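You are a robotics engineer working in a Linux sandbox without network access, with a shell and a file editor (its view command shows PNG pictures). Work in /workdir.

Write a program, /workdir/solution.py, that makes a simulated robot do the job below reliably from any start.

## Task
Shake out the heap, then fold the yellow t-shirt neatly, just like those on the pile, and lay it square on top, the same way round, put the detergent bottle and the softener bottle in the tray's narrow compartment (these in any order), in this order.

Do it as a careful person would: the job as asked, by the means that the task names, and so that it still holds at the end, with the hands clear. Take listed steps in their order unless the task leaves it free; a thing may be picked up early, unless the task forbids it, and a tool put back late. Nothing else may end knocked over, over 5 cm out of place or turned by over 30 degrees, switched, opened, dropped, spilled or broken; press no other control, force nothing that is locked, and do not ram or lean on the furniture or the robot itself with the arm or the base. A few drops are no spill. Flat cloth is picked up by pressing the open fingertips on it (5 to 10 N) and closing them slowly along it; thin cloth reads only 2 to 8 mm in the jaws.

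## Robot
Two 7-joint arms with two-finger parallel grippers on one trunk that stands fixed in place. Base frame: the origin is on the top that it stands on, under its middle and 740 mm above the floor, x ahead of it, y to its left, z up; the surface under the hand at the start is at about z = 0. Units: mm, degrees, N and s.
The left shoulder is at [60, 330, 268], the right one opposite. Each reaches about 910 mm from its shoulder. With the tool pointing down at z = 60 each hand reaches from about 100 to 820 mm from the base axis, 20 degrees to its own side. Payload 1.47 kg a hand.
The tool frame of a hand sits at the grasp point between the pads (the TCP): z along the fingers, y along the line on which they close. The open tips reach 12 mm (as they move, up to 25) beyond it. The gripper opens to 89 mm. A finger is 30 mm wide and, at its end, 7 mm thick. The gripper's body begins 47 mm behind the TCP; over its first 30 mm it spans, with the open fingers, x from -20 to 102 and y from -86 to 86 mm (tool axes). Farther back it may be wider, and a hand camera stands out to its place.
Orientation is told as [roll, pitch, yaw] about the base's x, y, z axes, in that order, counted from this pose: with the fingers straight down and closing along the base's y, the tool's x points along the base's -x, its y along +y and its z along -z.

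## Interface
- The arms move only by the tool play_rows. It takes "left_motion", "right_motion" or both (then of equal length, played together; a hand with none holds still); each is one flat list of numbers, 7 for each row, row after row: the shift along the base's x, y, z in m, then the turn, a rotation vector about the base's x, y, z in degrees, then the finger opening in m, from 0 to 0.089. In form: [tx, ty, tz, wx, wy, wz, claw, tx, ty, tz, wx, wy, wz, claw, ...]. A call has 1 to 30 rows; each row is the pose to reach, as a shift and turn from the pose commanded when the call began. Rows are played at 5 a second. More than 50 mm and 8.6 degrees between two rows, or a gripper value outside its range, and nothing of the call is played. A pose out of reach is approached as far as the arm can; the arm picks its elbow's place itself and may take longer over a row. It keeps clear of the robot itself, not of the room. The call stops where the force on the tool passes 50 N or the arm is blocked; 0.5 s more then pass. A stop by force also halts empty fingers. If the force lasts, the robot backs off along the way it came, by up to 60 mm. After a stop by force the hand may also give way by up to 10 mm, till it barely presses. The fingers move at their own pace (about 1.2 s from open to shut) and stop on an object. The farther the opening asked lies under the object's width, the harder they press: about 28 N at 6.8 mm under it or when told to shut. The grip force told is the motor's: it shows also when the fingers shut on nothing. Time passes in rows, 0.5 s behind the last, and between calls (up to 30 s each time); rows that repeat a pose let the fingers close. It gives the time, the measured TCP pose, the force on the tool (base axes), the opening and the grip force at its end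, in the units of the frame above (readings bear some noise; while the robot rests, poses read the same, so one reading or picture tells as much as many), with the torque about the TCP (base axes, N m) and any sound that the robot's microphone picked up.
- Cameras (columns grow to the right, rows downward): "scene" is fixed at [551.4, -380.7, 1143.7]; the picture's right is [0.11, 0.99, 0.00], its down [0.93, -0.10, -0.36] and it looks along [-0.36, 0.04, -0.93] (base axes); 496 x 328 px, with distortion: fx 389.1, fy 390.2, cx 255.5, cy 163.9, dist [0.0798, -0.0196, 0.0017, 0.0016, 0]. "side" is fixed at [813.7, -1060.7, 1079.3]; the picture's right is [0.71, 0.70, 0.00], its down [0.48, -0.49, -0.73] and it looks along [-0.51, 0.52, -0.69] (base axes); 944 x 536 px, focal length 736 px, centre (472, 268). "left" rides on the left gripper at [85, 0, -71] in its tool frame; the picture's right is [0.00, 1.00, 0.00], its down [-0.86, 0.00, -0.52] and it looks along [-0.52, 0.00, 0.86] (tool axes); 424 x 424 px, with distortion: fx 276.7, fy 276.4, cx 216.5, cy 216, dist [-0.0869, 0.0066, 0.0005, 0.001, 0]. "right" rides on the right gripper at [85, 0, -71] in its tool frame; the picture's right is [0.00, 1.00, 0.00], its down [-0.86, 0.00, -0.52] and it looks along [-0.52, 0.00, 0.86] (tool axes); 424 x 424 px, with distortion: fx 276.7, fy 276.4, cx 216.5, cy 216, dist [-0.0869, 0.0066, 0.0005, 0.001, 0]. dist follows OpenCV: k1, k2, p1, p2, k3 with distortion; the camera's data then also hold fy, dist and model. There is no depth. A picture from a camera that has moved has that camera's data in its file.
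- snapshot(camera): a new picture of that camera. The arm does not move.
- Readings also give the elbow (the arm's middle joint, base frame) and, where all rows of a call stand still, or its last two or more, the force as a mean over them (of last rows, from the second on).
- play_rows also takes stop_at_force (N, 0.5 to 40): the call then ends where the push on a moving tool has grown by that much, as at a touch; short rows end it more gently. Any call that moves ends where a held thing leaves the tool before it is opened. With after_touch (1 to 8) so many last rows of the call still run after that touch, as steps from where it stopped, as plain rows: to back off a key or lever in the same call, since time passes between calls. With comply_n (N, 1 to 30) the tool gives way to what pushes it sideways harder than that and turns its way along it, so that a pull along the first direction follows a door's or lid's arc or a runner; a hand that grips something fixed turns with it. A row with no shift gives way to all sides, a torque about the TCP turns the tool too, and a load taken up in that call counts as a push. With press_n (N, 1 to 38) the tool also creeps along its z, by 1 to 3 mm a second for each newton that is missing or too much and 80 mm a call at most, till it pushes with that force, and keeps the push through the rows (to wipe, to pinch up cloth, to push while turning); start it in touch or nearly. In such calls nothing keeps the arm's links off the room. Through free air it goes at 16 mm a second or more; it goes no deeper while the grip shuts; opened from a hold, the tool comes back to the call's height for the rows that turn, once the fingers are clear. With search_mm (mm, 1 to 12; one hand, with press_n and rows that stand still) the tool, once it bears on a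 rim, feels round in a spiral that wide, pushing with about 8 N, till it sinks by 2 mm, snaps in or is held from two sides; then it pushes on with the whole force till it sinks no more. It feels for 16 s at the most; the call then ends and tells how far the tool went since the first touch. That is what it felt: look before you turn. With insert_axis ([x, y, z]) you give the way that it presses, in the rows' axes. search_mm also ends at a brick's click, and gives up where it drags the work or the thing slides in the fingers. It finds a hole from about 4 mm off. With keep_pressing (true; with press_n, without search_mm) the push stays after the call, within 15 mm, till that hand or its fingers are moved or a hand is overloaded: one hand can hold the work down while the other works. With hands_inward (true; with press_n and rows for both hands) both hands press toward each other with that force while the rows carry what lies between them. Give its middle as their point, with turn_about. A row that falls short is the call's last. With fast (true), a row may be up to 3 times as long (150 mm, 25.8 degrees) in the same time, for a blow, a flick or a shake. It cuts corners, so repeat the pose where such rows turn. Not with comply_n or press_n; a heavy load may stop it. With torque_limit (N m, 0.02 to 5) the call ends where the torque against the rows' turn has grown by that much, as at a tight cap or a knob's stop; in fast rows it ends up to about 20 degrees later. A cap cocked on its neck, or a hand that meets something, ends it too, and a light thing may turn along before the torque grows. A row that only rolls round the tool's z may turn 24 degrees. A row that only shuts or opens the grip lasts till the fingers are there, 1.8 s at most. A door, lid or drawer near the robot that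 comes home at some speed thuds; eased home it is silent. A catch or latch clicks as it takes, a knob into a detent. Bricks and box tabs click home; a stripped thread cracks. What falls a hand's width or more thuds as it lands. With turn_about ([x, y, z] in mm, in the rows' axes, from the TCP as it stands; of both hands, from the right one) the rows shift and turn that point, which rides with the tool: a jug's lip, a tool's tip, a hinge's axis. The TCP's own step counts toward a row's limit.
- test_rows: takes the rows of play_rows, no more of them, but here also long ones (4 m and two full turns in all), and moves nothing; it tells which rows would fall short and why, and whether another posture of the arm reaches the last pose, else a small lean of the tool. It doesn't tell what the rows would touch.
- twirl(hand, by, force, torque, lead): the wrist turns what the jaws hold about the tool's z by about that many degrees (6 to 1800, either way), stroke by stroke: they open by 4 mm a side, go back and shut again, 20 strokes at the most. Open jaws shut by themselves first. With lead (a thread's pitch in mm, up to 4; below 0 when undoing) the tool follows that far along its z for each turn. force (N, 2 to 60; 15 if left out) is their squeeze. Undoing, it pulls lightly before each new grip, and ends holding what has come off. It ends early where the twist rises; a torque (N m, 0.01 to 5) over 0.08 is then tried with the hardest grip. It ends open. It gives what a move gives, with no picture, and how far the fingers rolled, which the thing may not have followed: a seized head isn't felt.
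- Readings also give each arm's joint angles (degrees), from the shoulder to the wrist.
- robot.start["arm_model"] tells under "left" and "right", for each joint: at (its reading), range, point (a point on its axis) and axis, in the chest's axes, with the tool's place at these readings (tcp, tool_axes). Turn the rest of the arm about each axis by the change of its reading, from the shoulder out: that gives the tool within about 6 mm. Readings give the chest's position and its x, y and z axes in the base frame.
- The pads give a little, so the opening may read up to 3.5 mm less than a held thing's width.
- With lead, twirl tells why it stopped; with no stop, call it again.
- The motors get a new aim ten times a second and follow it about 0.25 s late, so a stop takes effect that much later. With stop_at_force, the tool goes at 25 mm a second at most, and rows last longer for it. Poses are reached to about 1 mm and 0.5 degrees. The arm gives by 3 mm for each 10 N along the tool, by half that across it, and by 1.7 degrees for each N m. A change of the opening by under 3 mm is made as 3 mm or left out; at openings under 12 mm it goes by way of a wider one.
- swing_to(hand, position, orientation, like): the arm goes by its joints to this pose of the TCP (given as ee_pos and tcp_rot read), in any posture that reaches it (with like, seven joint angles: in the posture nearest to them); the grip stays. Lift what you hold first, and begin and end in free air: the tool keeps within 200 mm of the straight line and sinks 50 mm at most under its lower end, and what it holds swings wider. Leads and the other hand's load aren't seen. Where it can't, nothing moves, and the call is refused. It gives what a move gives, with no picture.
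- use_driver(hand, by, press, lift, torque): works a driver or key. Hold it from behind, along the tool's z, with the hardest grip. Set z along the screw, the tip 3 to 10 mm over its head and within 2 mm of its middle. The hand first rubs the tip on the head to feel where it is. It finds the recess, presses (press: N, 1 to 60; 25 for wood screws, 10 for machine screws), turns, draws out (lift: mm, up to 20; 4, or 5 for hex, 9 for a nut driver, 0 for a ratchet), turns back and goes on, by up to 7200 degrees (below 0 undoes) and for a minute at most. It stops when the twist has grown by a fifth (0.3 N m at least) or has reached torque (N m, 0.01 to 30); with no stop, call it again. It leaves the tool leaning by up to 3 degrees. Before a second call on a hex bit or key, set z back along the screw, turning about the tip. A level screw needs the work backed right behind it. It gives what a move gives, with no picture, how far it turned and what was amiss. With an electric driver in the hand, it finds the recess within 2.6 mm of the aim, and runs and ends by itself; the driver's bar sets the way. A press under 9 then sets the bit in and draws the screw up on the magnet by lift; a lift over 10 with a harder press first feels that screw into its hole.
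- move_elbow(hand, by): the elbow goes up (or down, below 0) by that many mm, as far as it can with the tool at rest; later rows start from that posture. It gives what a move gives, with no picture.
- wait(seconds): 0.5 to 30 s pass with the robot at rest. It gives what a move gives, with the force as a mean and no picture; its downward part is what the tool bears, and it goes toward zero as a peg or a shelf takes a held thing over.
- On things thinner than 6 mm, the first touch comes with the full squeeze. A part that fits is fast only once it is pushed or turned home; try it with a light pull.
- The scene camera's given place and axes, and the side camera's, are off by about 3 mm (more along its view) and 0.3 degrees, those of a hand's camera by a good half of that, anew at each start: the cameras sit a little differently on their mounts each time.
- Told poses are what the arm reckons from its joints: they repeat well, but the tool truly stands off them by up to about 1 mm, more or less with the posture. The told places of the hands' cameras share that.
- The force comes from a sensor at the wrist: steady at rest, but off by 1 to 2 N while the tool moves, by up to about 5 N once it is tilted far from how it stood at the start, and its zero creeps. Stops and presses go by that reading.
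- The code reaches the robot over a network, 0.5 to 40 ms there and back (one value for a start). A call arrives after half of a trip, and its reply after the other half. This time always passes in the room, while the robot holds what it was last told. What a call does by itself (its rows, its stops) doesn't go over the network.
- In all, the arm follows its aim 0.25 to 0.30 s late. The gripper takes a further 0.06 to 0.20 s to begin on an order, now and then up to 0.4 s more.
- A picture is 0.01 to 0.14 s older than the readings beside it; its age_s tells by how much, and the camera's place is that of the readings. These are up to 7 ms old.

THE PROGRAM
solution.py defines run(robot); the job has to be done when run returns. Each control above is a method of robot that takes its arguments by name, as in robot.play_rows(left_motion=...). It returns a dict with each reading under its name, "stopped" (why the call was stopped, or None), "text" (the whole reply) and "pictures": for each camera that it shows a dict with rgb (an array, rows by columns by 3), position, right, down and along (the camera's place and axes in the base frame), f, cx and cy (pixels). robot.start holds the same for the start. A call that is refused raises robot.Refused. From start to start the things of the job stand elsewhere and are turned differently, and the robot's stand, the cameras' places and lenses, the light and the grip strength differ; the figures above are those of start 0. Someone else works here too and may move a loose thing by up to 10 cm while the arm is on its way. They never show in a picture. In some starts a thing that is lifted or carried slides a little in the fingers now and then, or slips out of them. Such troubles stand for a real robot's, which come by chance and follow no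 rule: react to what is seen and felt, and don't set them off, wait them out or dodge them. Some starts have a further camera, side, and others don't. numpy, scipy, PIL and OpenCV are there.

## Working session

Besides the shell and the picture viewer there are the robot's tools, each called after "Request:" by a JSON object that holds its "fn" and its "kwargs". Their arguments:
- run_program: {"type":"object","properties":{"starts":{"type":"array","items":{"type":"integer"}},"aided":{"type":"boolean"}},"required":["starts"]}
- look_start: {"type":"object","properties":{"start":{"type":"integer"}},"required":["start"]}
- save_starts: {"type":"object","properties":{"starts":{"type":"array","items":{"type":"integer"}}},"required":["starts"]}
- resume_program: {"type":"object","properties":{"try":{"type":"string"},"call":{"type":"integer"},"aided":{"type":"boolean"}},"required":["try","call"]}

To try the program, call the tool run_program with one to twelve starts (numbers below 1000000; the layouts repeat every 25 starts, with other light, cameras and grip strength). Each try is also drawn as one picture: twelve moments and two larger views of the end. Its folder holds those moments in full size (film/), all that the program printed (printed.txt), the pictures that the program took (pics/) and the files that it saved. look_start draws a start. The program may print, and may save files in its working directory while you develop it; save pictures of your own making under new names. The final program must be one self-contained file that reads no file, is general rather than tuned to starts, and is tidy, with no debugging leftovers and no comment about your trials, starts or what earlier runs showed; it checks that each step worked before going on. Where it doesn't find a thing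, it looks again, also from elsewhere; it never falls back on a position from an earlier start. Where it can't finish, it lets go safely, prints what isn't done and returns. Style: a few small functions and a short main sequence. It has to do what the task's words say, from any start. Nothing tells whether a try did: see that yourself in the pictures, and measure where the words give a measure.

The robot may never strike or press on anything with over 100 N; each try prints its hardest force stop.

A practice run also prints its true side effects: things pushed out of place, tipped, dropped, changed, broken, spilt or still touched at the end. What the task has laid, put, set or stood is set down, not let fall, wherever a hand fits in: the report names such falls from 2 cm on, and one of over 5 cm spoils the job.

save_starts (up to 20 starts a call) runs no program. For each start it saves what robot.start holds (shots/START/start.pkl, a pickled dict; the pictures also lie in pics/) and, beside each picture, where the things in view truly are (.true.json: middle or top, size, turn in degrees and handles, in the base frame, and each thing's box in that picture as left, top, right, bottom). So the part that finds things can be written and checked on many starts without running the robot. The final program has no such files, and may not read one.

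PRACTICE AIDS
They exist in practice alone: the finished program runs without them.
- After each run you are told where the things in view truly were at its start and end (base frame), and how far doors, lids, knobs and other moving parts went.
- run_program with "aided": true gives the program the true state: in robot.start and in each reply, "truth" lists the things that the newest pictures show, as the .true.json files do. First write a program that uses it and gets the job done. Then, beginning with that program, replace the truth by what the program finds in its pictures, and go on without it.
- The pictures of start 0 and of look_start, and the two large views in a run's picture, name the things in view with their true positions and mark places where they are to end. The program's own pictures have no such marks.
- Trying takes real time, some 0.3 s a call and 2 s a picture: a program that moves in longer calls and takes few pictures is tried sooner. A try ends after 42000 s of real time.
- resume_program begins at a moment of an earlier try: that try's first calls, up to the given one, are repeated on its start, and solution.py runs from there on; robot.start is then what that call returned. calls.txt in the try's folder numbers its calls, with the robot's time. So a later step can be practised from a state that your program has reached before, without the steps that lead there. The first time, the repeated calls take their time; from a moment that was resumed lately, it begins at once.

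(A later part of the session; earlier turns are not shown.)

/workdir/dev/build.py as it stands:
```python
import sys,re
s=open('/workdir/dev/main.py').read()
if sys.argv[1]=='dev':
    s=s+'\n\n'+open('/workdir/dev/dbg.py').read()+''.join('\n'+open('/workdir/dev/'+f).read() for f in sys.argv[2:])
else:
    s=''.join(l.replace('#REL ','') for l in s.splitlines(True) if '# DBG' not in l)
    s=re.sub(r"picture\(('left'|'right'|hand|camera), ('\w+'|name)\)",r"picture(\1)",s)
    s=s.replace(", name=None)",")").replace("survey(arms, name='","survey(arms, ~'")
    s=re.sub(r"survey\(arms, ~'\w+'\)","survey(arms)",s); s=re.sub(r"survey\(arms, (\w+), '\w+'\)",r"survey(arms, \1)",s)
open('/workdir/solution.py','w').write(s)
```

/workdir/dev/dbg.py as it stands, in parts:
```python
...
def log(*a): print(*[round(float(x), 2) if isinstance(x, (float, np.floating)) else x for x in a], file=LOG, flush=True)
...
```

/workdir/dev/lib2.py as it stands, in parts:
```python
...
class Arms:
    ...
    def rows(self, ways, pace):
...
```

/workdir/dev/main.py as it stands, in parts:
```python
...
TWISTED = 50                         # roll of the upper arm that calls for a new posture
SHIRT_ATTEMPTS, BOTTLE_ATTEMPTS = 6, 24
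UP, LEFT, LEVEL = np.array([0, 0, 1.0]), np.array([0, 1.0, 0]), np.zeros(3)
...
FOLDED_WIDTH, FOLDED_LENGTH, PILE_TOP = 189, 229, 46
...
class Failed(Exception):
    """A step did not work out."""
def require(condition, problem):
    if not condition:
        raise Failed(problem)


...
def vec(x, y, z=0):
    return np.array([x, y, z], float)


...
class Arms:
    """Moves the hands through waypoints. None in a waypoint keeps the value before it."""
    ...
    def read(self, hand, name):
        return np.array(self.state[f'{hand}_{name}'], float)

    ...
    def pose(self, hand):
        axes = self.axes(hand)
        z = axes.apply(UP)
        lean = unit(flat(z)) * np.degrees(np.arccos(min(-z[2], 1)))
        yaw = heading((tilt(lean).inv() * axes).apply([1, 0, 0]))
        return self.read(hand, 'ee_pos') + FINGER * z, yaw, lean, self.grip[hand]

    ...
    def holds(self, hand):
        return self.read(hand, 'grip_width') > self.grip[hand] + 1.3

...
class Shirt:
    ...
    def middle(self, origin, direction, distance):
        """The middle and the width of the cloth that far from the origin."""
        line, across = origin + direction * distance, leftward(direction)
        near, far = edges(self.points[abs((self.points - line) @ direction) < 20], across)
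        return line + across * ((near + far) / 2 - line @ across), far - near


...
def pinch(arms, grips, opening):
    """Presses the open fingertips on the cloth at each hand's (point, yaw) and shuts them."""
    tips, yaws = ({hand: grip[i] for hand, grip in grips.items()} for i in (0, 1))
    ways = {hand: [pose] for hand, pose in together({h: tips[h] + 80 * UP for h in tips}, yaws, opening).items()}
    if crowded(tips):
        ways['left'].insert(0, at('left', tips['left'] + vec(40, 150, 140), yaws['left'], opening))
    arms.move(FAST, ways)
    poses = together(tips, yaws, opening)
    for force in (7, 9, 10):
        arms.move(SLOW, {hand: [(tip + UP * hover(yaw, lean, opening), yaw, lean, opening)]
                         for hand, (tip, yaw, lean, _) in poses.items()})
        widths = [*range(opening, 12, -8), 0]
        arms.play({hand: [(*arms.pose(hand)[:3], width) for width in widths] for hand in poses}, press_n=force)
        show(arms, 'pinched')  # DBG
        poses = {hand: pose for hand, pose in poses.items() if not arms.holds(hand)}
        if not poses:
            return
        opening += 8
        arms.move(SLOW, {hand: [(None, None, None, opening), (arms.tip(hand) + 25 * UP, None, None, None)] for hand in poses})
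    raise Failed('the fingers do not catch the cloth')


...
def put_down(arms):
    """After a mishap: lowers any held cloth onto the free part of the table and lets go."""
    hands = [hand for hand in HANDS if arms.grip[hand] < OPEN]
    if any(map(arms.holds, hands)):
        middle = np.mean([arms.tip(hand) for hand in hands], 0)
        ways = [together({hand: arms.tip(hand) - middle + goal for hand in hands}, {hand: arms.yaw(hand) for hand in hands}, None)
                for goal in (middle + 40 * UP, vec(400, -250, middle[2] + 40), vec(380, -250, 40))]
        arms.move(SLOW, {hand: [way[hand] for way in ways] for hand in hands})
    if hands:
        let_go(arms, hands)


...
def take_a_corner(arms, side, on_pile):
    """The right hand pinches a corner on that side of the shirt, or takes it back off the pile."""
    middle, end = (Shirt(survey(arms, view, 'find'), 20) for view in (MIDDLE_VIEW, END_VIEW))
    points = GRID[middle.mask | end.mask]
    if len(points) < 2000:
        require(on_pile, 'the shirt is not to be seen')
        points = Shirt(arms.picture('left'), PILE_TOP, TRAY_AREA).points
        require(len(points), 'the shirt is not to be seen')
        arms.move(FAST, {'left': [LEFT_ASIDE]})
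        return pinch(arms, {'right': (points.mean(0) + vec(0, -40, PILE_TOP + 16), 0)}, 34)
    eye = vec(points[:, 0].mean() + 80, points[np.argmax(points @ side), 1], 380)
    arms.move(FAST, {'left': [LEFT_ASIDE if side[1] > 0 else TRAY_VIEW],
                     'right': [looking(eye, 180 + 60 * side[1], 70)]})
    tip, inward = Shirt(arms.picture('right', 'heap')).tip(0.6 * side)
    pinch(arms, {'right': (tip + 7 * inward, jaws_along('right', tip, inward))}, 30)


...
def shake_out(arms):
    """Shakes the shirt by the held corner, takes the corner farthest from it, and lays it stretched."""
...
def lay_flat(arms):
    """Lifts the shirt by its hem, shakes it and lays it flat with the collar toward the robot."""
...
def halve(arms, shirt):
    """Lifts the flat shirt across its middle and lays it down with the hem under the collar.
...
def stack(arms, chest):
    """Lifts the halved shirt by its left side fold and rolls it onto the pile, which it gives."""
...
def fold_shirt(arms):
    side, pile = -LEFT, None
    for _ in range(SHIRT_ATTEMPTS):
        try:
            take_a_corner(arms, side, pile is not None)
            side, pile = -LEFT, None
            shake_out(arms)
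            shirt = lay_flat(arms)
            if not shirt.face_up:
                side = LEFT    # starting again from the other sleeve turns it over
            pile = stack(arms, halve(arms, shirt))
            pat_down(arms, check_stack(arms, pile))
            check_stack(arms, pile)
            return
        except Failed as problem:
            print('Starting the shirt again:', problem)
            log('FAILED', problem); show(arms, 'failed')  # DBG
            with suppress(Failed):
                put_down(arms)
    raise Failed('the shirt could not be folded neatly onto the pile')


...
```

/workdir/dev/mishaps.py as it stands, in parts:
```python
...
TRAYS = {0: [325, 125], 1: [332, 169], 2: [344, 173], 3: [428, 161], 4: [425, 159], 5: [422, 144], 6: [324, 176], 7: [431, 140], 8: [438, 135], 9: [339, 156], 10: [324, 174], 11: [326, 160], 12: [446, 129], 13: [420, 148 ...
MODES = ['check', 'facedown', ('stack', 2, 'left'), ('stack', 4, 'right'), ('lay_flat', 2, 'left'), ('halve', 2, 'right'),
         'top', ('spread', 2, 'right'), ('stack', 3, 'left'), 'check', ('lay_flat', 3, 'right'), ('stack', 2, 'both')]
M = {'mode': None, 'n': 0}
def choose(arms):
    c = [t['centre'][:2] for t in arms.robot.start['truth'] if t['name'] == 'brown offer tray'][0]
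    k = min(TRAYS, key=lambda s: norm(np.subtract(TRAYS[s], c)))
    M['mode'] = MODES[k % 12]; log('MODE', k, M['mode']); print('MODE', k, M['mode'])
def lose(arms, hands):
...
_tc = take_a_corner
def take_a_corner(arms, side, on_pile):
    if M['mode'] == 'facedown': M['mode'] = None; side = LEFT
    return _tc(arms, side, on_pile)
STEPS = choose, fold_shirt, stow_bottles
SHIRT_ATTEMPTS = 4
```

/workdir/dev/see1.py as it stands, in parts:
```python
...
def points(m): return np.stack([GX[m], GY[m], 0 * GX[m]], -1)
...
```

```bash
cd /workdir; cat > dev/spans.py <<'EOF'
import sys,re,numpy as np,ast
run=sys.argv[1]
for s in sys.argv[2].split(','):
    print('==',s)
    L=open(f'/workdir/runs/{run}_start{s}/log.txt').read().split('\n')
    span=None; out=[]
    for i,l in enumerate(L):
        if l.startswith('span'): span=l.split()[1:]
        if l.startswith('TRUTH A'):
            c=np.array(ast.literal_eval(l[8:l.index('{')].strip()))
            j=i
            while j<len(L) and not L[j].startswith('hem'): j+=1
            print('  ',L[i+1].split()[1],'span',span,'hem',L[j].split()[1],' '.join(f'{n}({p[0]},{p[1]})' for n,p in zip(['h1','h2','c3','c4','nk'],c)),l[l.index("'lies"):][:20]); span=None
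        if l.startswith('FAILED') and 'held thing' not in l: print('  ',l[:60])
EOF
python3 dev/spans.py 027 325,326,327,328,329,331,332,333,334
```

```text
== 325
   A span ['492.24', '2.25'] hem 0.95 h1(472,-409) h2(462,-117) c3(214,-49) c4(216,-505) nk(304,-272) 'lies_open': 0.68}
   FAILED practice: check
   A2 span ['294.38', '2.25'] hem 0.6 h1(238,-102) h2(351,-105) c3(389,-408) c4(400,-413) nk(245,-501) 'lies_open': 0.5}
   A3 span ['368.01', '2.15'] hem 0.47 h1(167,-95) h2(298,-156) c3(229,-475) c4(204,-463) nk(394,-453) 'lies_open': 0.46}
   A4 span ['427.03', '2.0'] hem 0.53 h1(193,-65) h2(245,-182) c3(367,-439) c4(367,-351) nk(228,-499) 'lies_open': 0.35}
   FAILED the hem does not show
   A5 span ['461.69', '1.9'] hem 0.53 h1(202,-39) h2(434,-189) c3(402,-512) c4(243,-221) nk(218,-478) 'lies_open': 0.63}
   A6 span ['358.55', '1.75'] hem 0.62 h1(451,-79) h2(225,-105) c3(295,-443) c4(429,-389) nk(291,-497) 'lies_open': 0.75}
   A7 span ['408.85', '2.0'] hem 0.61 h1(377,-265) h2(202,-113) c3(468,-170) c4(262,-517) nk(415,-414) 'lies_open': 0.62}
   FAILED the hem does not show
   A8 span ['444.11', '2.3'] hem 0.82 h1(443,-392) h2(480,-125) c3(223,-62) c4(205,-475) nk(285,-299) 'lies_open': 0.67}
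== 326
   A span ['517.28', '1.95'] hem 0.66 h1(208,-46) h2(309,-245) c3(201,-533) c4(515,-183) nk(423,-427) 'lies_open': 0.69}
   A2 span ['475.53', '1.6'] hem 0.98 h1(517,-94) h2(526,-401) c3(219,-520) c4(222,-38) nk(299,-282) 'lies_open': 0.74}
   FAILED the front of the shirt does not show
   A3 span ['445.2', '3.15'] hem 0.61 h1(282,-264) h2(320,-81) c3(206,-51) c4(195,-477) nk(282,-284) 'lies_open': 0.36}
   A4 span ['423.47', '1.8'] hem 0.61 h1(373,-273) h2(181,-92) c3(465,-141) c4(180,-510) nk(397,-389) 'lies_open': 0.6}
   A5 span ['433.29', '1.6'] hem 0.97 h1(495,-453) h2(507,-138) c3(226,-59) c4(196,-530) nk(297,-304) 'lies_open': 0.69}
== 327
   A span ['479.06', '1.85'] hem 0.92 h1(473,-403) h2(453,-112) c3(229,-41) c4(204,-499) nk(288,-261) 'lies_open': 0.69}
   FAILED practice: hand opened
   A2 span ['476.94', '2.1'] hem 0.49 h1(223,-39) h2(412,-173) c3(373,-493) c4(387,-282) nk(236,-484) 'lies_open': 0.57}
   A3 span ['404.32', '1.9'] hem 0.44 h1(427,-143) h2(210,-75) c3(351,-379) c4(262,-201) nk(235,-447) 'lies_open': 0.44}
   A4 span ['445.56', '2.05'] hem 0.49 h1(211,-48) h2(307,-182) c3(294,-365) c4(205,-232) nk(213,-459) 'lies_open': 0.32}
   FAILED the hem does not show
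   A5 span ['390.61', '1.75'] hem 0.43 h1(213,-77) h2(240,-89) c3(306,-362) c4(281,-233) nk(209,-451) 'lies_open': 0.35}
   A6 span ['363.5', '2.55'] hem 0.68 h1(221,-59) h2(231,-119) c3(168,-443) c4(454,-153) nk(409,-412) 'lies_open': 0.62}
   A7 span ['383.39', '3.1'] hem 0.74 h1(520,-137) h2(472,-404) c3(229,-515) c4(224,-97) nk(279,-348) 'lies_open': 0.73}
   FAILED the hem does not show
   A8 span ['519.66', '2.25'] hem 0.63 h1(224,-10) h2(394,-247) c3(236,-528) c4(447,-171) nk(352,-415) 'lies_open': 0.58}
   A9 span ['442.93', '2.1'] hem 0.93 h1(491,-161) h2(437,-472) c3(243,-505) c4(228,-88) nk(269,-333) 'lies_open': 0.65}
   FAILED the front of the shirt does not show
== 328
   A span ['482.54', '1.75'] hem 0.94 h1(472,-430) h2(483,-129) c3(220,-37) c4(206,-496) nk(305,-264) 'lies_open': 0.68}
   FAILED practice: hand opened
   FAILED the fingers do not catch the cloth
   A2 span ['407.01', '3.25'] hem 0.46 h1(206,-71) h2(347,-151) c3(296,-444) c4(452,-313) nk(267,-488) 'lies_open': 0.53}
   A3 span ['339.51', '1.7'] hem 0.69 h1(489,-119) h2(370,-390) c3(310,-435) c4(219,-119) nk(235,-376) 'lies_open': 0.65}
   A4 span ['434.28', '1.7'] hem 0.63 h1(201,-58) h2(385,-289) c3(193,-447) c4(496,-205) nk(407,-449) 'lies_open': 0.63}
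   FAILED the hem does not show
   A5 span ['449.09', '1.65'] hem 0.62 h1(216,-54) h2(393,-287) c3(216,-491) c4(480,-176) nk(411,-426) 'lies_open': 0.64}
   A6 span ['437.86', '2.05'] hem 0.95 h1(492,-153) h2(469,-439) c3(224,-513) c4(224,-61) nk(316,-302) 'lies_open': 0.67}
   FAILED the front of the shirt does not show
== 329
   A span ['499.79', '2.85'] hem 0.96 h1(450,-425) h2(472,-134) c3(222,-37) c4(208,-496) nk(288,-266) 'lies_open': 0.67}
   FAILED practice: hand opened
   A2 span ['465.61', '1.9'] hem 0.64 h1(413,-259) h2(238,-48) c3(425,-137) c4(214,-507) nk(368,-382) 'lies_open': 0.53}
   A3 span ['467.15', '2.15'] hem 0.96 h1(463,-458) h2(486,-143) c3(224,-57) c4(233,-507) nk(282,-297) 'lies_open': 0.68}
== 331
   FAILED practice: hand opened
   A span ['456.33', '1.9'] hem 0.66 h1(322,-306) h2(288,-527) c3(424,-466) c4(191,-60) nk(382,-230) 'lies_open': 0.57}
   A2 span ['480.74', '1.85'] hem 0.97 h1(491,-132) h2(509,-433) c3(232,-518) c4(221,-38) nk(290,-278) 'lies_open': 0.71}
   FAILED the front of the shirt does not show
   A3 span ['417.76', '1.9'] hem 0.98 h1(559,-421) h2(530,-119) c3(194,-70) c4(233,-446) nk(136,-314) 'lies_open': 0.91}
   FAILED the controller broke the call off; the robot may have
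   A4 span ['485.47', '1.8'] hem 0.67 h1(426,-226) h2(223,-33) c3(454,-185) c4(187,-500) nk(361,-429) 'lies_open': 0.55}
   A5 span ['409.73', '1.55'] hem 0.98 h1(509,-444) h2(509,-123) c3(231,-73) c4(159,-480) nk(280,-319) 'lies_open': 0.71}
== 332
   FAILED practice: hand opened
   A span ['418.64', '1.75'] hem 0.91 h1(361,-532) h2(434,-246) c3(212,-68) c4(351,-511) nk(359,-253) 'lies_open': 0.54}
   FAILED the front of the shirt does not show
   A2 span ['520.67', '1.7'] hem 0.62 h1(217,-19) h2(306,-217) c3(221,-528) c4(488,-156) nk(404,-402) 'lies_open': 0.62}
   A3 span ['465.92', '1.6'] hem 0.97 h1(493,-109) h2(490,-416) c3(177,-512) c4(223,-44) nk(289,-294) 'lies_open': 0.7}
   FAILED the front of the shirt does not show
   A4 span ['498.69', '1.6'] hem 0.62 h1(161,-502) h2(341,-317) c3(198,-23) c4(471,-409) nk(405,-158) 'lies_open': 0.64}
   A5 span ['468.2', '2.0'] hem 0.97 h1(501,-450) h2(507,-160) c3(204,-38) c4(229,-513) nk(295,-270) 'lies_open': 0.72}
== 333
   A span ['480.64', '1.9'] hem 0.96 h1(484,-439) h2(512,-133) c3(221,-31) c4(201,-488) nk(276,-246) 'lies_open': 0.74}
   FAILED practice: hand opened
   A2 span ['448.79', '1.65'] hem 0.61 h1(458,-161) h2(201,-40) c3(346,-267) c4(398,-470) nk(223,-469) 'lies_open': 0.65}
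   A3 span ['418.22', '2.3'] hem 0.59 h1(230,-69) h2(459,-160) c3(439,-471) c4(350,-381) nk(206,-503) 'lies_open': 0.69}
   A4 span ['432.97', '2.6'] hem 0.62 h1(421,-111) h2(218,-67) c3(372,-360) c4(451,-439) nk(217,-501) 'lies_open': 0.68}
   FAILED the hem does not show
   A5 span ['475.01', '2.75'] hem 0.6 h1(258,-54) h2(386,-153) c3(250,-310) c4(355,-296) nk(225,-492) 'lies_open': 0.47}
   A6 span ['393.27', '2.6'] hem 0.45 h1(386,-101) h2(242,-76) c3(244,-368) c4(205,-213) nk(226,-455) 'lies_open': 0.42}
   A7 span ['256.39', '1.75'] hem 0.56 h1(225,-336) h2(183,-199) c3(384,-303) c4(521,-323) nk(385,-218) 'lies_open': 0.5}
   FAILED the hem does not show
   A8 span ['357.16', '1.6'] hem 0.66 h1(264,-474) h2(370,-359) c3(299,-186) c4(301,-224) nk(269,-122) 'lies_open': 0.45}
   A9 span ['313.59', '1.8'] hem 0.74 h1(422,-411) h2(236,-447) c3(170,-265) c4(391,-137) nk(159,-187) 'lies_open': 0.59}
   A10 span ['470.6', '2.15'] hem 0.49 h1(185,-496) h2(358,-355) c3(233,-124) c4(400,-258) nk(224,-93) 'lies_open': 0.45}
   FAILED the hem does not show
== 334
   A span ['476.57', '1.95'] hem 0.97 h1(469,-424) h2(455,-121) c3(216,-50) c4(211,-501) nk(301,-275) 'lies_open': 0.69}
   FAILED the controller broke the call off; the robot may have
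   A2 span ['460.47', '1.75'] hem 0.64 h1(405,-249) h2(237,-55) c3(420,-106) c4(221,-503) nk(376,-356) 'lies_open': 0.54}
   A3 span ['460.31', '1.9'] hem 0.98 h1(453,-464) h2(491,-152) c3(229,-49) c4(180,-517) nk(281,-289) 'lies_open': 0.7}
   FAILED practice: check
   A4 span ['361.14', '2.65'] hem 0.68 h1(453,-232) h2(198,-92) c3(384,-300) c4(367,-449) nk(263,-472) 'lies_open': 0.54}
   A5 span ['388.84', '2.05'] hem 0.58 h1(220,-76) h2(449,-115) c3(495,-441) c4(347,-391) nk(244,-496) 'lies_open': 0.73}
   A6 span ['495.43', '2.05'] hem 0.64 h1(244,-56) h2(365,-217) c3(212,-516) c4(448,-129) nk(387,-381) 'lies_open': 0.6}
   FAILED the hem does not show
   A7 span ['488.88', '1.55'] hem 0.62 h1(224,-38) h2(396,-229) c3(222,-525) c4(460,-140) nk(382,-392) 'lies_open': 0.61}
   A8 span ['441.2', '1.6'] hem 0.95 h1(495,-144) h2(467,-426) c3(229,-502) c4(225,-57) nk(284,-305) 'lies_open': 0.68}
   FAILED the front of the shirt does not show
```

```bash
cd /workdir/dev; cat top.py; R=../runs/027_start; python3 mont.py 6 260 ${R}325/A2.pkl ${R}325/A3.pkl ${R}325/A4.pkl ${R}325/A5.pkl ${R}325/A6.pkl ${R}325/A7.pkl ${R}327/A2.pkl ${R}327/A3.pkl ${R}327/A4.pkl ${R}327/A5.pkl ${R}327/A6.pkl ${R}327/A7.pkl ${R}333/A2.pkl ${R}333/A3.pkl ${R}333/A4.pkl ${R}333/A5.pkl ${R}333/A6.pkl ${R}333/A7.pkl ${R}333/A8.pkl ${R}333/A9.pkl ${R}333/A10.pkl ${R}334/A4.pkl ${R}334/A5.pkl ${R}334/A6.pkl ${R}328/A2.pkl ${R}328/A3.pkl ${R}328/A4.pkl ${R}326/A3.pkl ${R}326/A4.pkl ${R}326/A5.pkl
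```

```text
import sys
from cam import *
from mont import mont
def top(f,box=(80,620,-580,60),res=1.3,z=0,marks=True):
    try: p,tr=L(f)
    except Exception: return np.zeros((int((box[1]-box[0])/res),int((box[3]-box[2])/res),3),np.uint8)
    im=ortho(p,*box,z=z,res=res)[:,:,::-1].copy()
    im=np.clip(255*(im/np.percentile(im,99.5))**0.8,0,255).astype(np.uint8)
    for t in (tr or []) if marks else []:
        if t['name']=='yellow t-shirt':
            for i,q in enumerate(t['own_corners']+[t['neck']]):
                q=onplane(p,[np.nan_to_num(project(p,q))],z)[0]
                u=(int((q[1]-box[2])/res),int((q[0]-box[0])/res)); cv2.circle(im,u,2,(255,0,0),-1); cv2.putText(im,str(i+1),u,0,0.45,(0,0,255),1)
    cv2.putText(im,f.split('/')[-2][4:]+' '+f.split('/')[-1][:-4],(3,14),0,0.5,(255,255,255),1)
    return im
if __name__=='__main__':
    run,names,starts,cols,size=sys.argv[1:6]
    box=tuple(map(float,sys.argv[6].split(','))) if len(sys.argv)>6 else (80,620,-580,60)
    res=max(box[1]-box[0],box[3]-box[2])/int(size)
    mont([top(f'/workdir/runs/{run}_start{s}/{n}.pkl',box,res) for s in starts.split(',') for n in names.split(',')],int(cols),int(size))
```

View /workdir/dev/v.png

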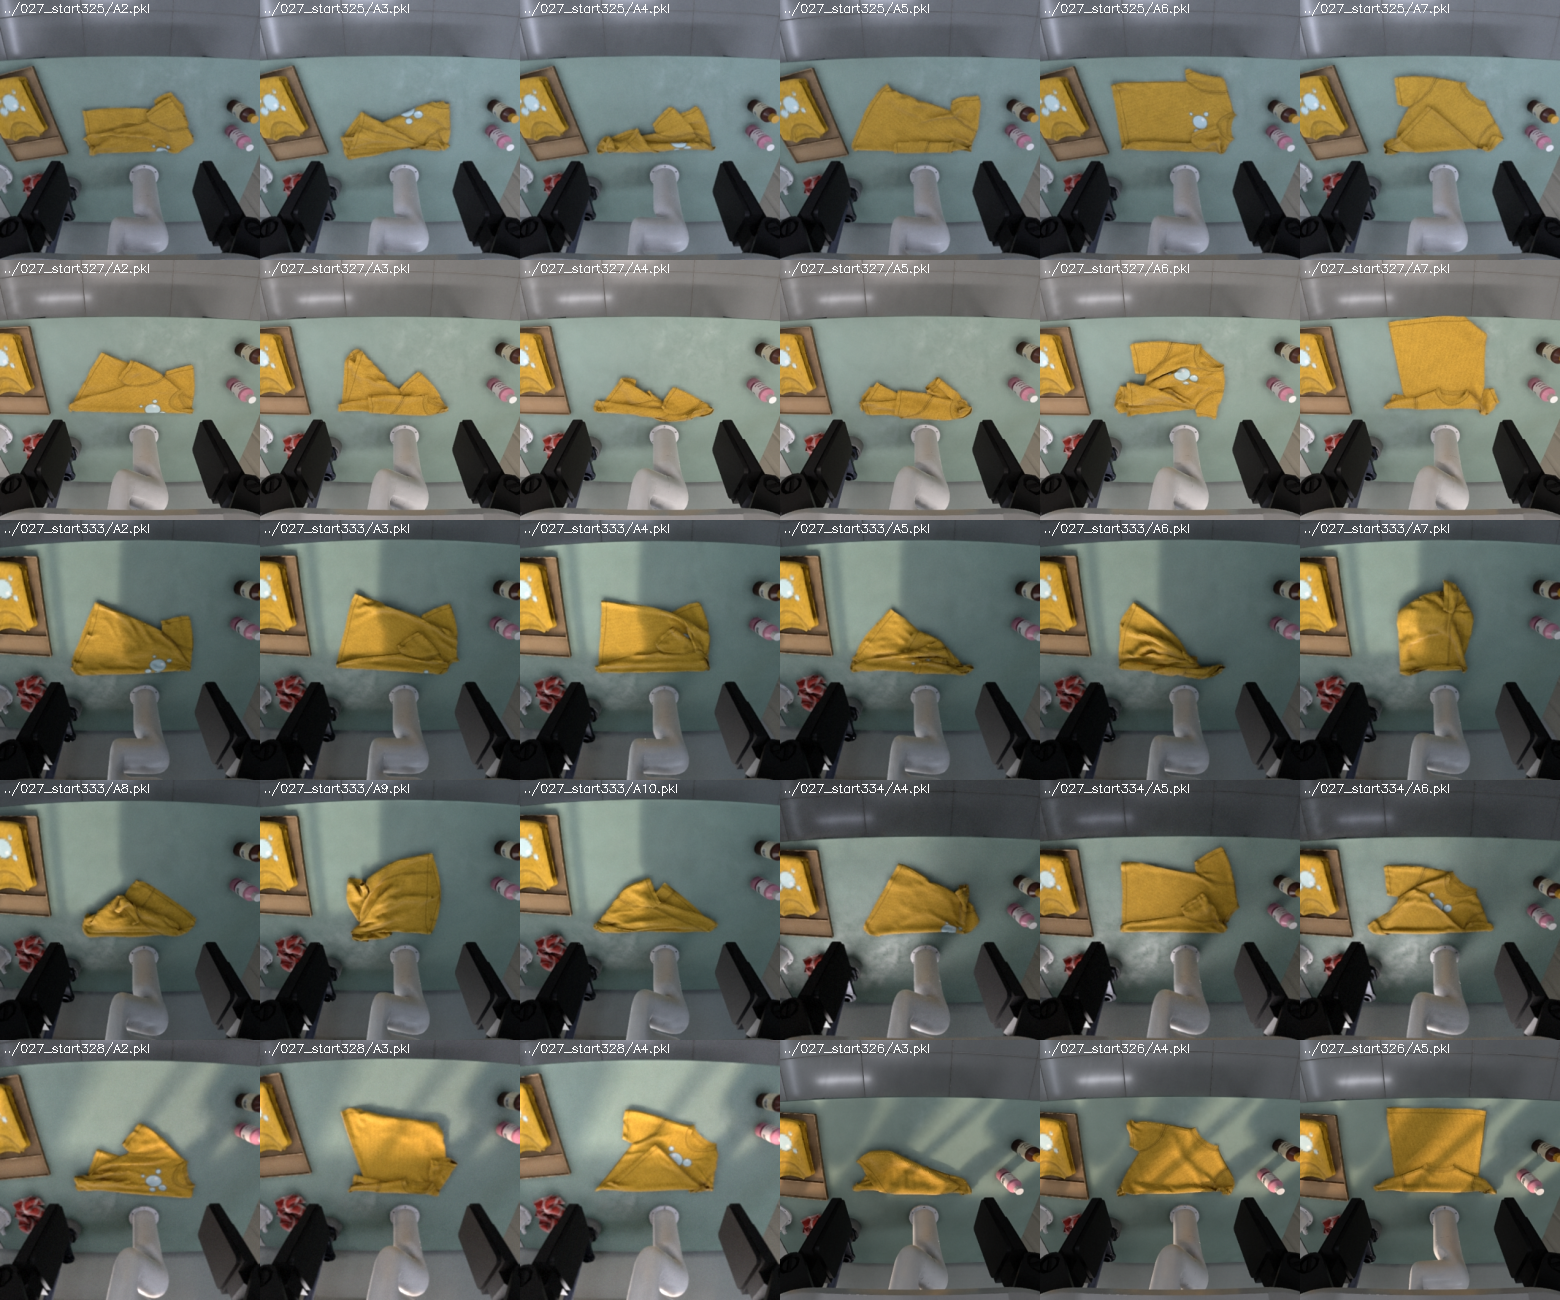

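```bash
cd /workdir; python3 - <<'EOF'
import re,glob
for s in range(325,337):
    C=[l.split() for l in open(f'runs/027_start{s}/calls.txt')]
    t=[0]+[float(c[1]) for c in C]
    L=open(f'runs/027_start{s}/log.txt').read().split('\n'); out=[]
    for i,l in enumerate(L):
        if l.startswith('TIME pinched'):
            T=float(l.split()[2]); k=min(range(len(t)),key=lambda j:abs(t[j]-T))
            w=[re.search(r' w (\S+)',L[i+j]).group(1) for j in (1,2)]
            out.append('%.1f(%s)'%(t[k]-t[k-1],','.join(x for x in w if float(x)<25)))
    print(s,' '.join(out))
EOF
grep -n -A40 "FAILED practice" runs/027_start328/log.txt | cut -c1-200 | head -50
cd dev; R=../runs/027_start; python3 mont.py 4 390 ${R}336/find3.pkl ${R}336/find4.pkl ${R}328/find3.pkl ${R}328/heap2.pkl ${R}325/find3.pkl ${R}327/find3.pkl ${R}333/find3.pkl ${R}333/heap2.pkl
```

```text
325 6.9(2.4) 6.7(4.8,2.8) 7.0(2.8,4.0) 6.8(6.4,5.2) 3.7(5.6,6.4) 7.3(5.6) 6.7(7.2,3.6) 7.0(6.0,4.0) 11.4(4.0,6.4) 6.8(6.4) 2.6(2.0,2.4) 6.7(4.0,4.8) 7.3(5.2,4.4) 2.1(4.0) 2.9(2.8,3.6) 3.1(3.6,4.8) 11.4(7.2,4.0) 4.2(6.8,6.8)
326 6.6(2.3) 7.6(2.3,2.3) 6.9(4.7,4.7) 3.1(3.9,3.1) 2.5(3.6) 3.1(4.4,3.6) 7.4(4.7,4.7) 7.3(5.2,3.9) 6.9(3.1,3.9) 7.0(3.9,3.6) 4.1(6.5,7.3)
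327 6.9(3.2) 2.7(4.5,3.2) 11.3(4.8,4.0) 11.8(3.5,4.0) 6.2(7.2,7.7) 3.3(0.0) 7.2(2.4) 3.1(4.5,2.4) 7.4(4.5,3.2) 8.3(4.8,4.8) 2.9(4.5) 6.5(5.6,4.5) 7.3(4.8,4.0) 7.3(4.0,3.5) 3.5(2.4) 6.6(3.2,2.4) 7.1(3.5,4.0) 3.0(4.0,4.0)
328 6.7(4.4) 6.5(5.2,2.3) 3.0(4.0,4.0) 6.7(5.7,3.6) 3.3(6.7,7.1) 11.4(0.0) 7.4(0.0) 3.3(0.0) 6.5(4.0) 3.0(3.6,3.6) 7.5(2.7,4.0) 6.7(3.1,4.4) 6.5(3.6) 2.8(2.7,3.1) 7.5(3.6,3.1) 6.9(3.1,3.6)
329 3.0(1.9) 6.7(4.1,2.2) 6.7(3.0,4.4) 6.7(3.0) 6.8(4.8,3.0) 7.5(5.5,4.4) 6.8(3.3,3.7) 7.0(6.7,4.8) 9.2(6.3,6.3)
330 6.8(2.8) 3.0(4.4,2.4) 7.0(4.8,4.4) 7.2(4.8,4.0) 6.6(2.8) 6.7(6.8,2.8) 6.7(4.0,3.6) 6.7(6.0,6.4) 3.6(6.8,6.8)
331 6.6(2.9) 6.6(3.2) 6.8(4.0,2.9) 7.0(4.5,4.0) 11.4(3.5,4.8) 2.8(3.5) 3.2(3.5,3.5) 7.2(3.5,4.5) 11.4(3.5,4.8) 2.8(3.5) 6.8(3.5,3.5) 6.6(3.5,4.0) 11.4(3.5,5.1) 11.1(4.8,5.6) 3.5(6.7,6.4)
332 7.0(3.2) 6.7(5.8,2.9) 6.9(0.0) 7.0(3.5) 7.0(3.5,2.6) 6.8(4.8,5.8) 6.8(2.9) 6.8(3.2,2.9) 7.1(4.5,5.1) 7.0(3.5,3.2) 6.6(2.6) 6.8(3.8,2.6) 3.7(3.2,2.9) 6.9(3.5,3.5) 7.0(3.8,4.8) 3.8(7.0,6.1)
333 8.0(2.8) 7.0(5.6,2.8) 2.8(2.8,4.0) 7.0(4.0,5.2) 4.5(6.0,6.8) 7.7(3.6) 3.1(4.0,3.2) 6.6(3.2,4.0) 7.1(4.4,4.8) 2.6(2.4) 6.8(4.0,2.4) 6.9(3.6,6.0) 6.6(4.4,4.4) 6.8(3.6) 3.9(4.4,3.6) 8.1(5.2,3.6) 7.0(3.2,4.4)
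334 6.8(3.7) 3.2(3.2,2.3) 6.7(4.8,3.9) 6.9(4.8,5.5) 6.5(3.2) 3.2(3.9,3.2) 6.8(3.2,3.9) 6.9(4.4,3.9) 11.3(4.4,3.2) 7.7(6.9,6.9) 7.7(4.8) 2.8(3.9,3.9) 7.5(2.8,4.8) 7.0(4.8,3.7) 7.0(3.9) 2.9(3.9,2.3) 3.1(3.7,3.2) 6.7(4.4,3.9)
335 7.1(3.1) 2.8(3.1,2.5) 6.9(3.7,3.7) 5.8(2.8) 5.6(2.8,2.8) 7.2(3.1,3.7) 6.9(4.0,5.3) 3.3(6.8,6.8)
336 3.1(2.4) 6.6(4.8,2.4) 7.2(3.6,4.0) 6.8(5.2,4.0) 8.0(7.6,7.2)
55:FAILED practice: hand opened
56-TIME failed 120.2 2994 call 60
57-   l [412.  -5. 162.] 4 [4. 1.] F [-0.2  0.1 -0.6] w 6.3 q [ 47   4  -2 121  -4  53  52]
58-   r [579.   9. 161.] 4 [-4. -0.] F [ 0.3 -0.3 -0.1] w 0.0 q [  4  43  45  73 -26  78  43]
59-TRUTH find [[273, -174, 6], [275, -183, 10], [336, -146, 18], [306, -87, 5], [255, -210, 4]] {'top_z': 61.0, 'lies_open': 0.25}
60-PIC find3 call 65
61-TRUTH find [[273, -174, 6], [275, -183, 10], [336, -146, 18], [306, -87, 5], [255, -210, 4]] {'top_z': 61.0, 'lies_open': 0.25}
62-PIC find4 call 67
63-TRUTH heap [[273, -174, 6], [275, -183, 10], [336, -146, 18], [306, -87, 5], [255, -210, 4]] {'top_z': 61.0, 'lies_open': 0.25}
64-PIC heap2 call 69
65-TIME pinched 146.6 3454 call 72
66-   l [415. 155. 364.] 0 [15.  1.] F [-0.2  0.  -0.9] w 88.4 q [ 47 -27 -12 119 -15  76  38]
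67-   r [ 387. -314.    8.] 6 [ 1. -0.] F [-0.4  1.4  7.3] w 0.0 q [-52  -4  56 159   7  23  -8]
68-TIME pinched 158.1 3865 call 75
69-   l [415. 155. 364.] 0 [15.  1.] F [-0.2  0.1 -0.7] w 88.4 q [ 47 -27 -12 119 -15  76  38]
70-   r [ 387. -314.    6.] 6 [-0.  0.] F [-1.   1.5  9.2] w 0.0 q [-53  -2  57 158   5  24  -7]
71-TIME pinched 165.4 4233 call 78
72-   l [415. 155. 364.] 0 [15.  1.] F [-0.1  0.1 -0.8] w 88.4 q [ 47 -27 -12 119 -15  76  38]
73-   r [ 388. -314.    6.] 6 [0. 0.] F [-0.6  1.1  9.2] w 0.0 q [-53  -3  57 158   6  23  -8]
74-FAILED the fingers do not catch the cloth
75-TIME failed 168.5 4333 call 79
76-   l [415. 155. 364.] 0 [15.  1.] F [-0.2  0.1 -0.7] w 88.4 q [ 47 -27 -12 119 -15  76  38]
77-   r [ 384. -315.   28.] 6 [-0.  0.] F [ 0.1 -0.3  0.2] w 54.4 q [-48 -10  54 158  17  30 -16]
78-TRUTH find [[263, -162, 9], [258, -185, 12], [327, -135, 29], [291, -70, 6], [245, -212, 5]] {'top_z': 52.0, 'lies_open': 0.28}
79-PIC find5 call 83
80-TRUTH find [[263, -162, 9], [258, -185, 12], [327, -135, 29], [291, -70, 6], [245, -212, 5]] {'top_z': 52.0, 'lies_open': 0.28}
81-PIC find6 call 85
82-TRUTH heap [[263, -162, 9], [258, -185, 12], [327, -135, 29], [291, -70, 6], [245, -212, 5]] {'top_z': 52.0, 'lies_open': 0.28}
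83-PIC heap3 call 87
84-TIME pinched 186.5 4667 call 90
85-   l [415. 154. 364.] 0 [14.  1.] F [-0.1  0.  -0.7] w 88.4 q [ 47 -26 -12 119 -15  77  38]
86-   r [ 287. -289.    9.] -27 [-6. -1.] F [0.5 1.1 7. ] w 4.0 q [-39 -26  60 168  39  39  10]
87-TRUTH drag [[339, -174, 2], [286, -201, 2], [291, -447, 8], [304, -325, 1], [342, -520, 2]] {'top_z': 80.0, 'lies_open': 0.31}
88-PIC drag2 call 95
89-TIME pinched 203.8 5168 call 98
90-   l [ 365. -193.    4.] 1 [ 0. -1.] F [ 0.  -1.1  6.8] w 3.6 q [ 74  41 -17  94  16  46  50]
91-   r [ 360. -541.   65.] 20 [-0.  0.] F [-0.3  0.5  0.1] w 3.6 q [-50  -6  15 149   2  37 -57]
92-span 332.01 0.35
93-span 362.01 0.45
94-span 392.01 1.5
95-span 407.01 3.25
```

View /workdir/dev/v.png

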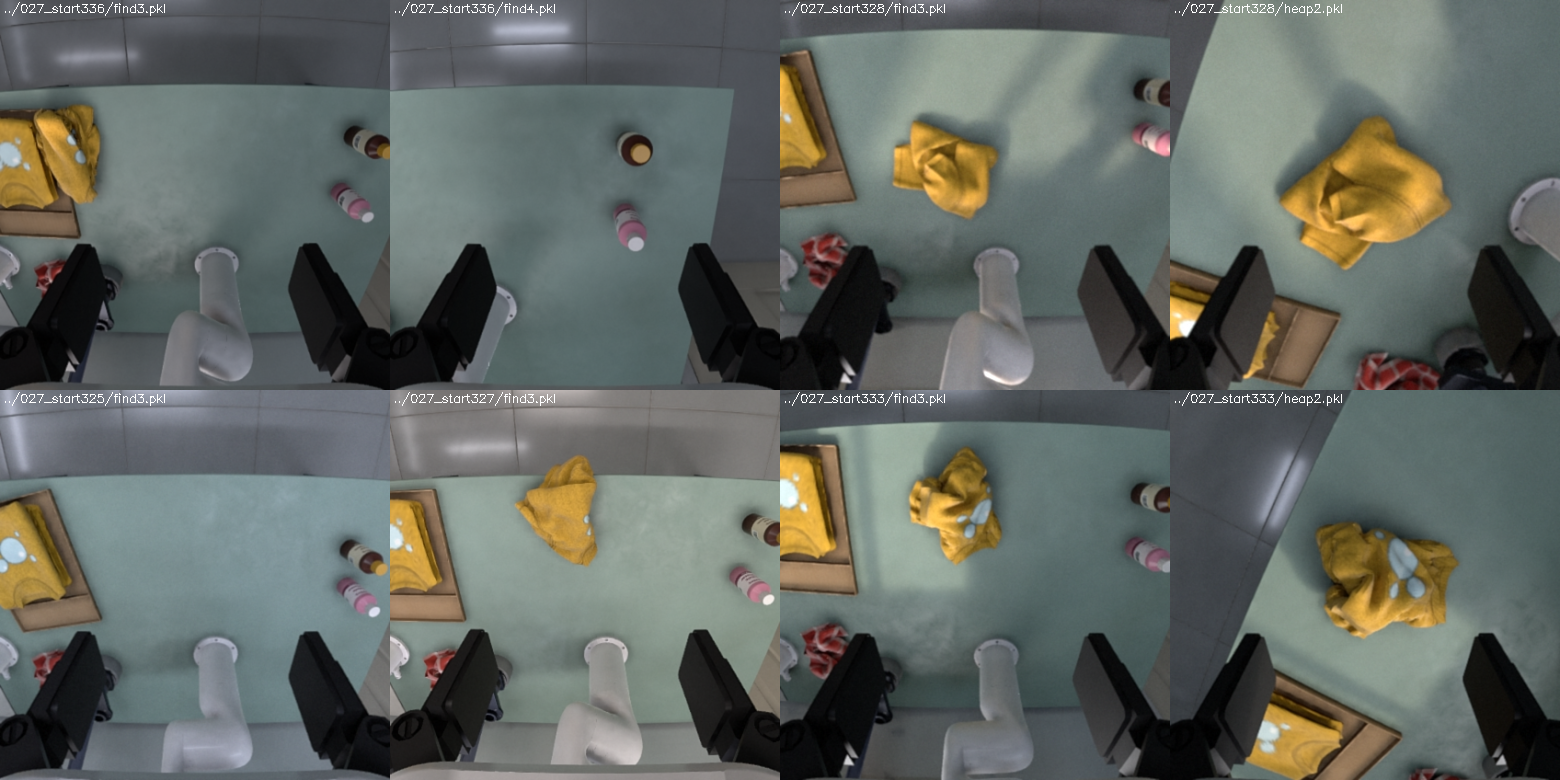

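```bash
cd /workdir/dev; cp main.py main_026.py; python3 - <<'EOF'
s=open('main.py').read()
def rep(a,b):
    global s
    assert s.count(a)==1,(a,s.count(a)); s=s.replace(a,b)
rep("return self.read(hand, 'grip_width') > self.grip[hand] + 1.3","return 1.3 < self.read(hand, 'grip_width') - self.grip[hand] < 15")
rep("""        arms.play({hand: [(*arms.pose(hand)[:3], width) for width in widths] for hand in poses}, press_n=force)
""","""        with suppress(Failed):    # the fingers' opening tells whether they caught it
            arms.play({hand: [(*arms.pose(hand)[:3], width) for width in widths] for hand in poses}, press_n=force)
""")
rep("(middle + 40 * UP, vec(400, -250, middle[2] + 40), vec(380, -250, 40))","(middle + 40 * UP, vec(370, -250, middle[2] + 40), vec(355, -250, 40))")
rep("def take_a_corner(arms, side, on_pile):","def take_a_corner(arms, side, by_tray):")
rep("or takes it back off the pile.","or takes it back off the tray.")
rep("require(on_pile, 'the shirt is not to be seen')","require(by_tray, 'the shirt is not to be seen')")
rep("""        return pinch(arms, {'right': (points.mean(0) + vec(0, -40, PILE_TOP + 16), 0)}, 34)
""","""        right_side = points[points[:, 1] < points[:, 1].min() + 90].mean(0)
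        return pinch(arms, {'right': (right_side + (PILE_TOP + 16) * UP, 0)}, 34)
""")
rep("""    side, pile = -LEFT, None
    for _ in range(SHIRT_ATTEMPTS):
        try:
            take_a_corner(arms, side, pile is not None)
            side, pile = -LEFT, None
            shake_out(arms)
            shirt = lay_flat(arms)
            if not shirt.face_up:
                side = LEFT    # starting again from the other sleeve turns it over
            pile = stack(arms, halve(arms, shirt))
""","""    \"\"\"Folds the shirt onto the pile, starting again whenever a step does not work out.

    Till the front shows, a new start is made from the left end: a true corner hangs lowest and
    so comes to lie there, and taking that side first turns the shirt over.
    \"\"\"
    side, by_tray = -LEFT, False
    for _ in range(SHIRT_ATTEMPTS):
        try:
            take_a_corner(arms, side, by_tray)
            side, by_tray = LEFT, False
            shake_out(arms)
            shirt = lay_flat(arms)
            if shirt.face_up:
                side = -LEFT
            chest = halve(arms, shirt)
            by_tray = True
            pile = stack(arms, chest)
""")
rep("SHIRT_ATTEMPTS, BOTTLE_ATTEMPTS = 6, 24","SHIRT_ATTEMPTS, BOTTLE_ATTEMPTS = 8, 24")
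open('main.py','w').write(s)
m=open('mishaps.py').read()
m=m.replace("STEPS = choose","""_play = Arms.play; NP = [0]
def play(self, rows, **o):
    if 'press_n' in o:
        NP[0] += 1
        if NP[0] == 3 and M['k'] % 3 == 0: log('PRACTICE broken before'); raise_after = [{h: r[:1] for h, r in rows.items()}]; _play(self, raise_after[0], **o); self.grip.update(dict.fromkeys(rows, 0)); raise Failed('x')
        if NP[0] == 4 and M['k'] % 3 == 1: log('PRACTICE broken after'); _play(self, rows, **o); raise Failed('x')
    return _play(self, rows, **o)
Arms.play = play
STEPS = choose""").replace("M['mode'] = MODES[k % 12]","M['k'] = k; M['mode'] = MODES[k % 12]").replace("SHIRT_ATTEMPTS = 4","SHIRT_ATTEMPTS = 6")
m=m.replace("""MODES = ['check', 'facedown', ('stack', 2, 'left'), ('stack', 4, 'right'), ('lay_flat', 2, 'left'), ('halve', 2, 'right'),
         'top', ('spread', 2, 'right'), ('stack', 3, 'left'), 'check', ('lay_flat', 3, 'right'), ('stack', 2, 'both')]""","""MODES = ['check', ('stack', 2, 'right'), ('stack', 2, 'left'), ('stack', 4, 'right'), ('spread', 2, 'left'), ('stack', 4, 'left'),
         'top', ('spread', 2, 'right'), ('stack', 3, 'left'), 'check', ('stack', 3, 'both'), ('stack', 2, 'both')]""")
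open('mishaps.py','w').write(m)
EOF
grep -n "MODES =" -A1 mishaps.py; python3 build.py dev mishaps.py; timeout 500 python3 fake3.py 0 1 2 11 2>&1 | grep -v "near" | tail -30
```

```text
3:MODES = ['check', ('stack', 2, 'right'), ('stack', 2, 'left'), ('stack', 4, 'right'), ('spread', 2, 'left'), ('stack', 4, 'left'),
4-         'top', ('spread', 2, 'right'), ('stack', 3, 'left'), 'check', ('stack', 3, 'both'), ('stack', 2, 'both')]
start 0
MODE 0 check
call 31 ['shake:515', 'shake:942'] ('right', 'elbow') 2 [ 266. -368.  459.] [ -53. -312.  543.] [ -9. -33.  -1. 106.  -0. 120.  80.]
Starting the shirt again: practice: check
Not done: the shirt could not be folded neatly onto the pile
  time 146 calls 105
start 1
MODE 1 ('stack', 2, 'right')
call 28 ['shake:515', 'shake:942'] ('right', 'elbow') 0 [ 266. -368.  459.] [ -53. -312.  543.] [ -9. -33.  -1. 106.  -0. 120.  80.]
Starting the shirt again: practice: hand opened
Not done: the shirt could not be folded neatly onto the pile
  time 139 calls 95
start 2
MODE 2 ('stack', 2, 'left')
call 28 ['shake:515', 'shake:942'] ('right', 'elbow') 0 [ 266. -368.  459.] [ -53. -312.  543.] [ -9. -33.  -1. 106.  -0. 120.  80.]
  time 177 calls 136
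start 11
MODE 11 ('stack', 2, 'both')
call 28 ['shake:515', 'shake:942'] ('right', 'elbow') 0 [ 265. -368.  459.] [ -53. -312.  543.] [ -9. -33.  -1. 106.  -0. 120.  80.]
  time 177 calls 136
```

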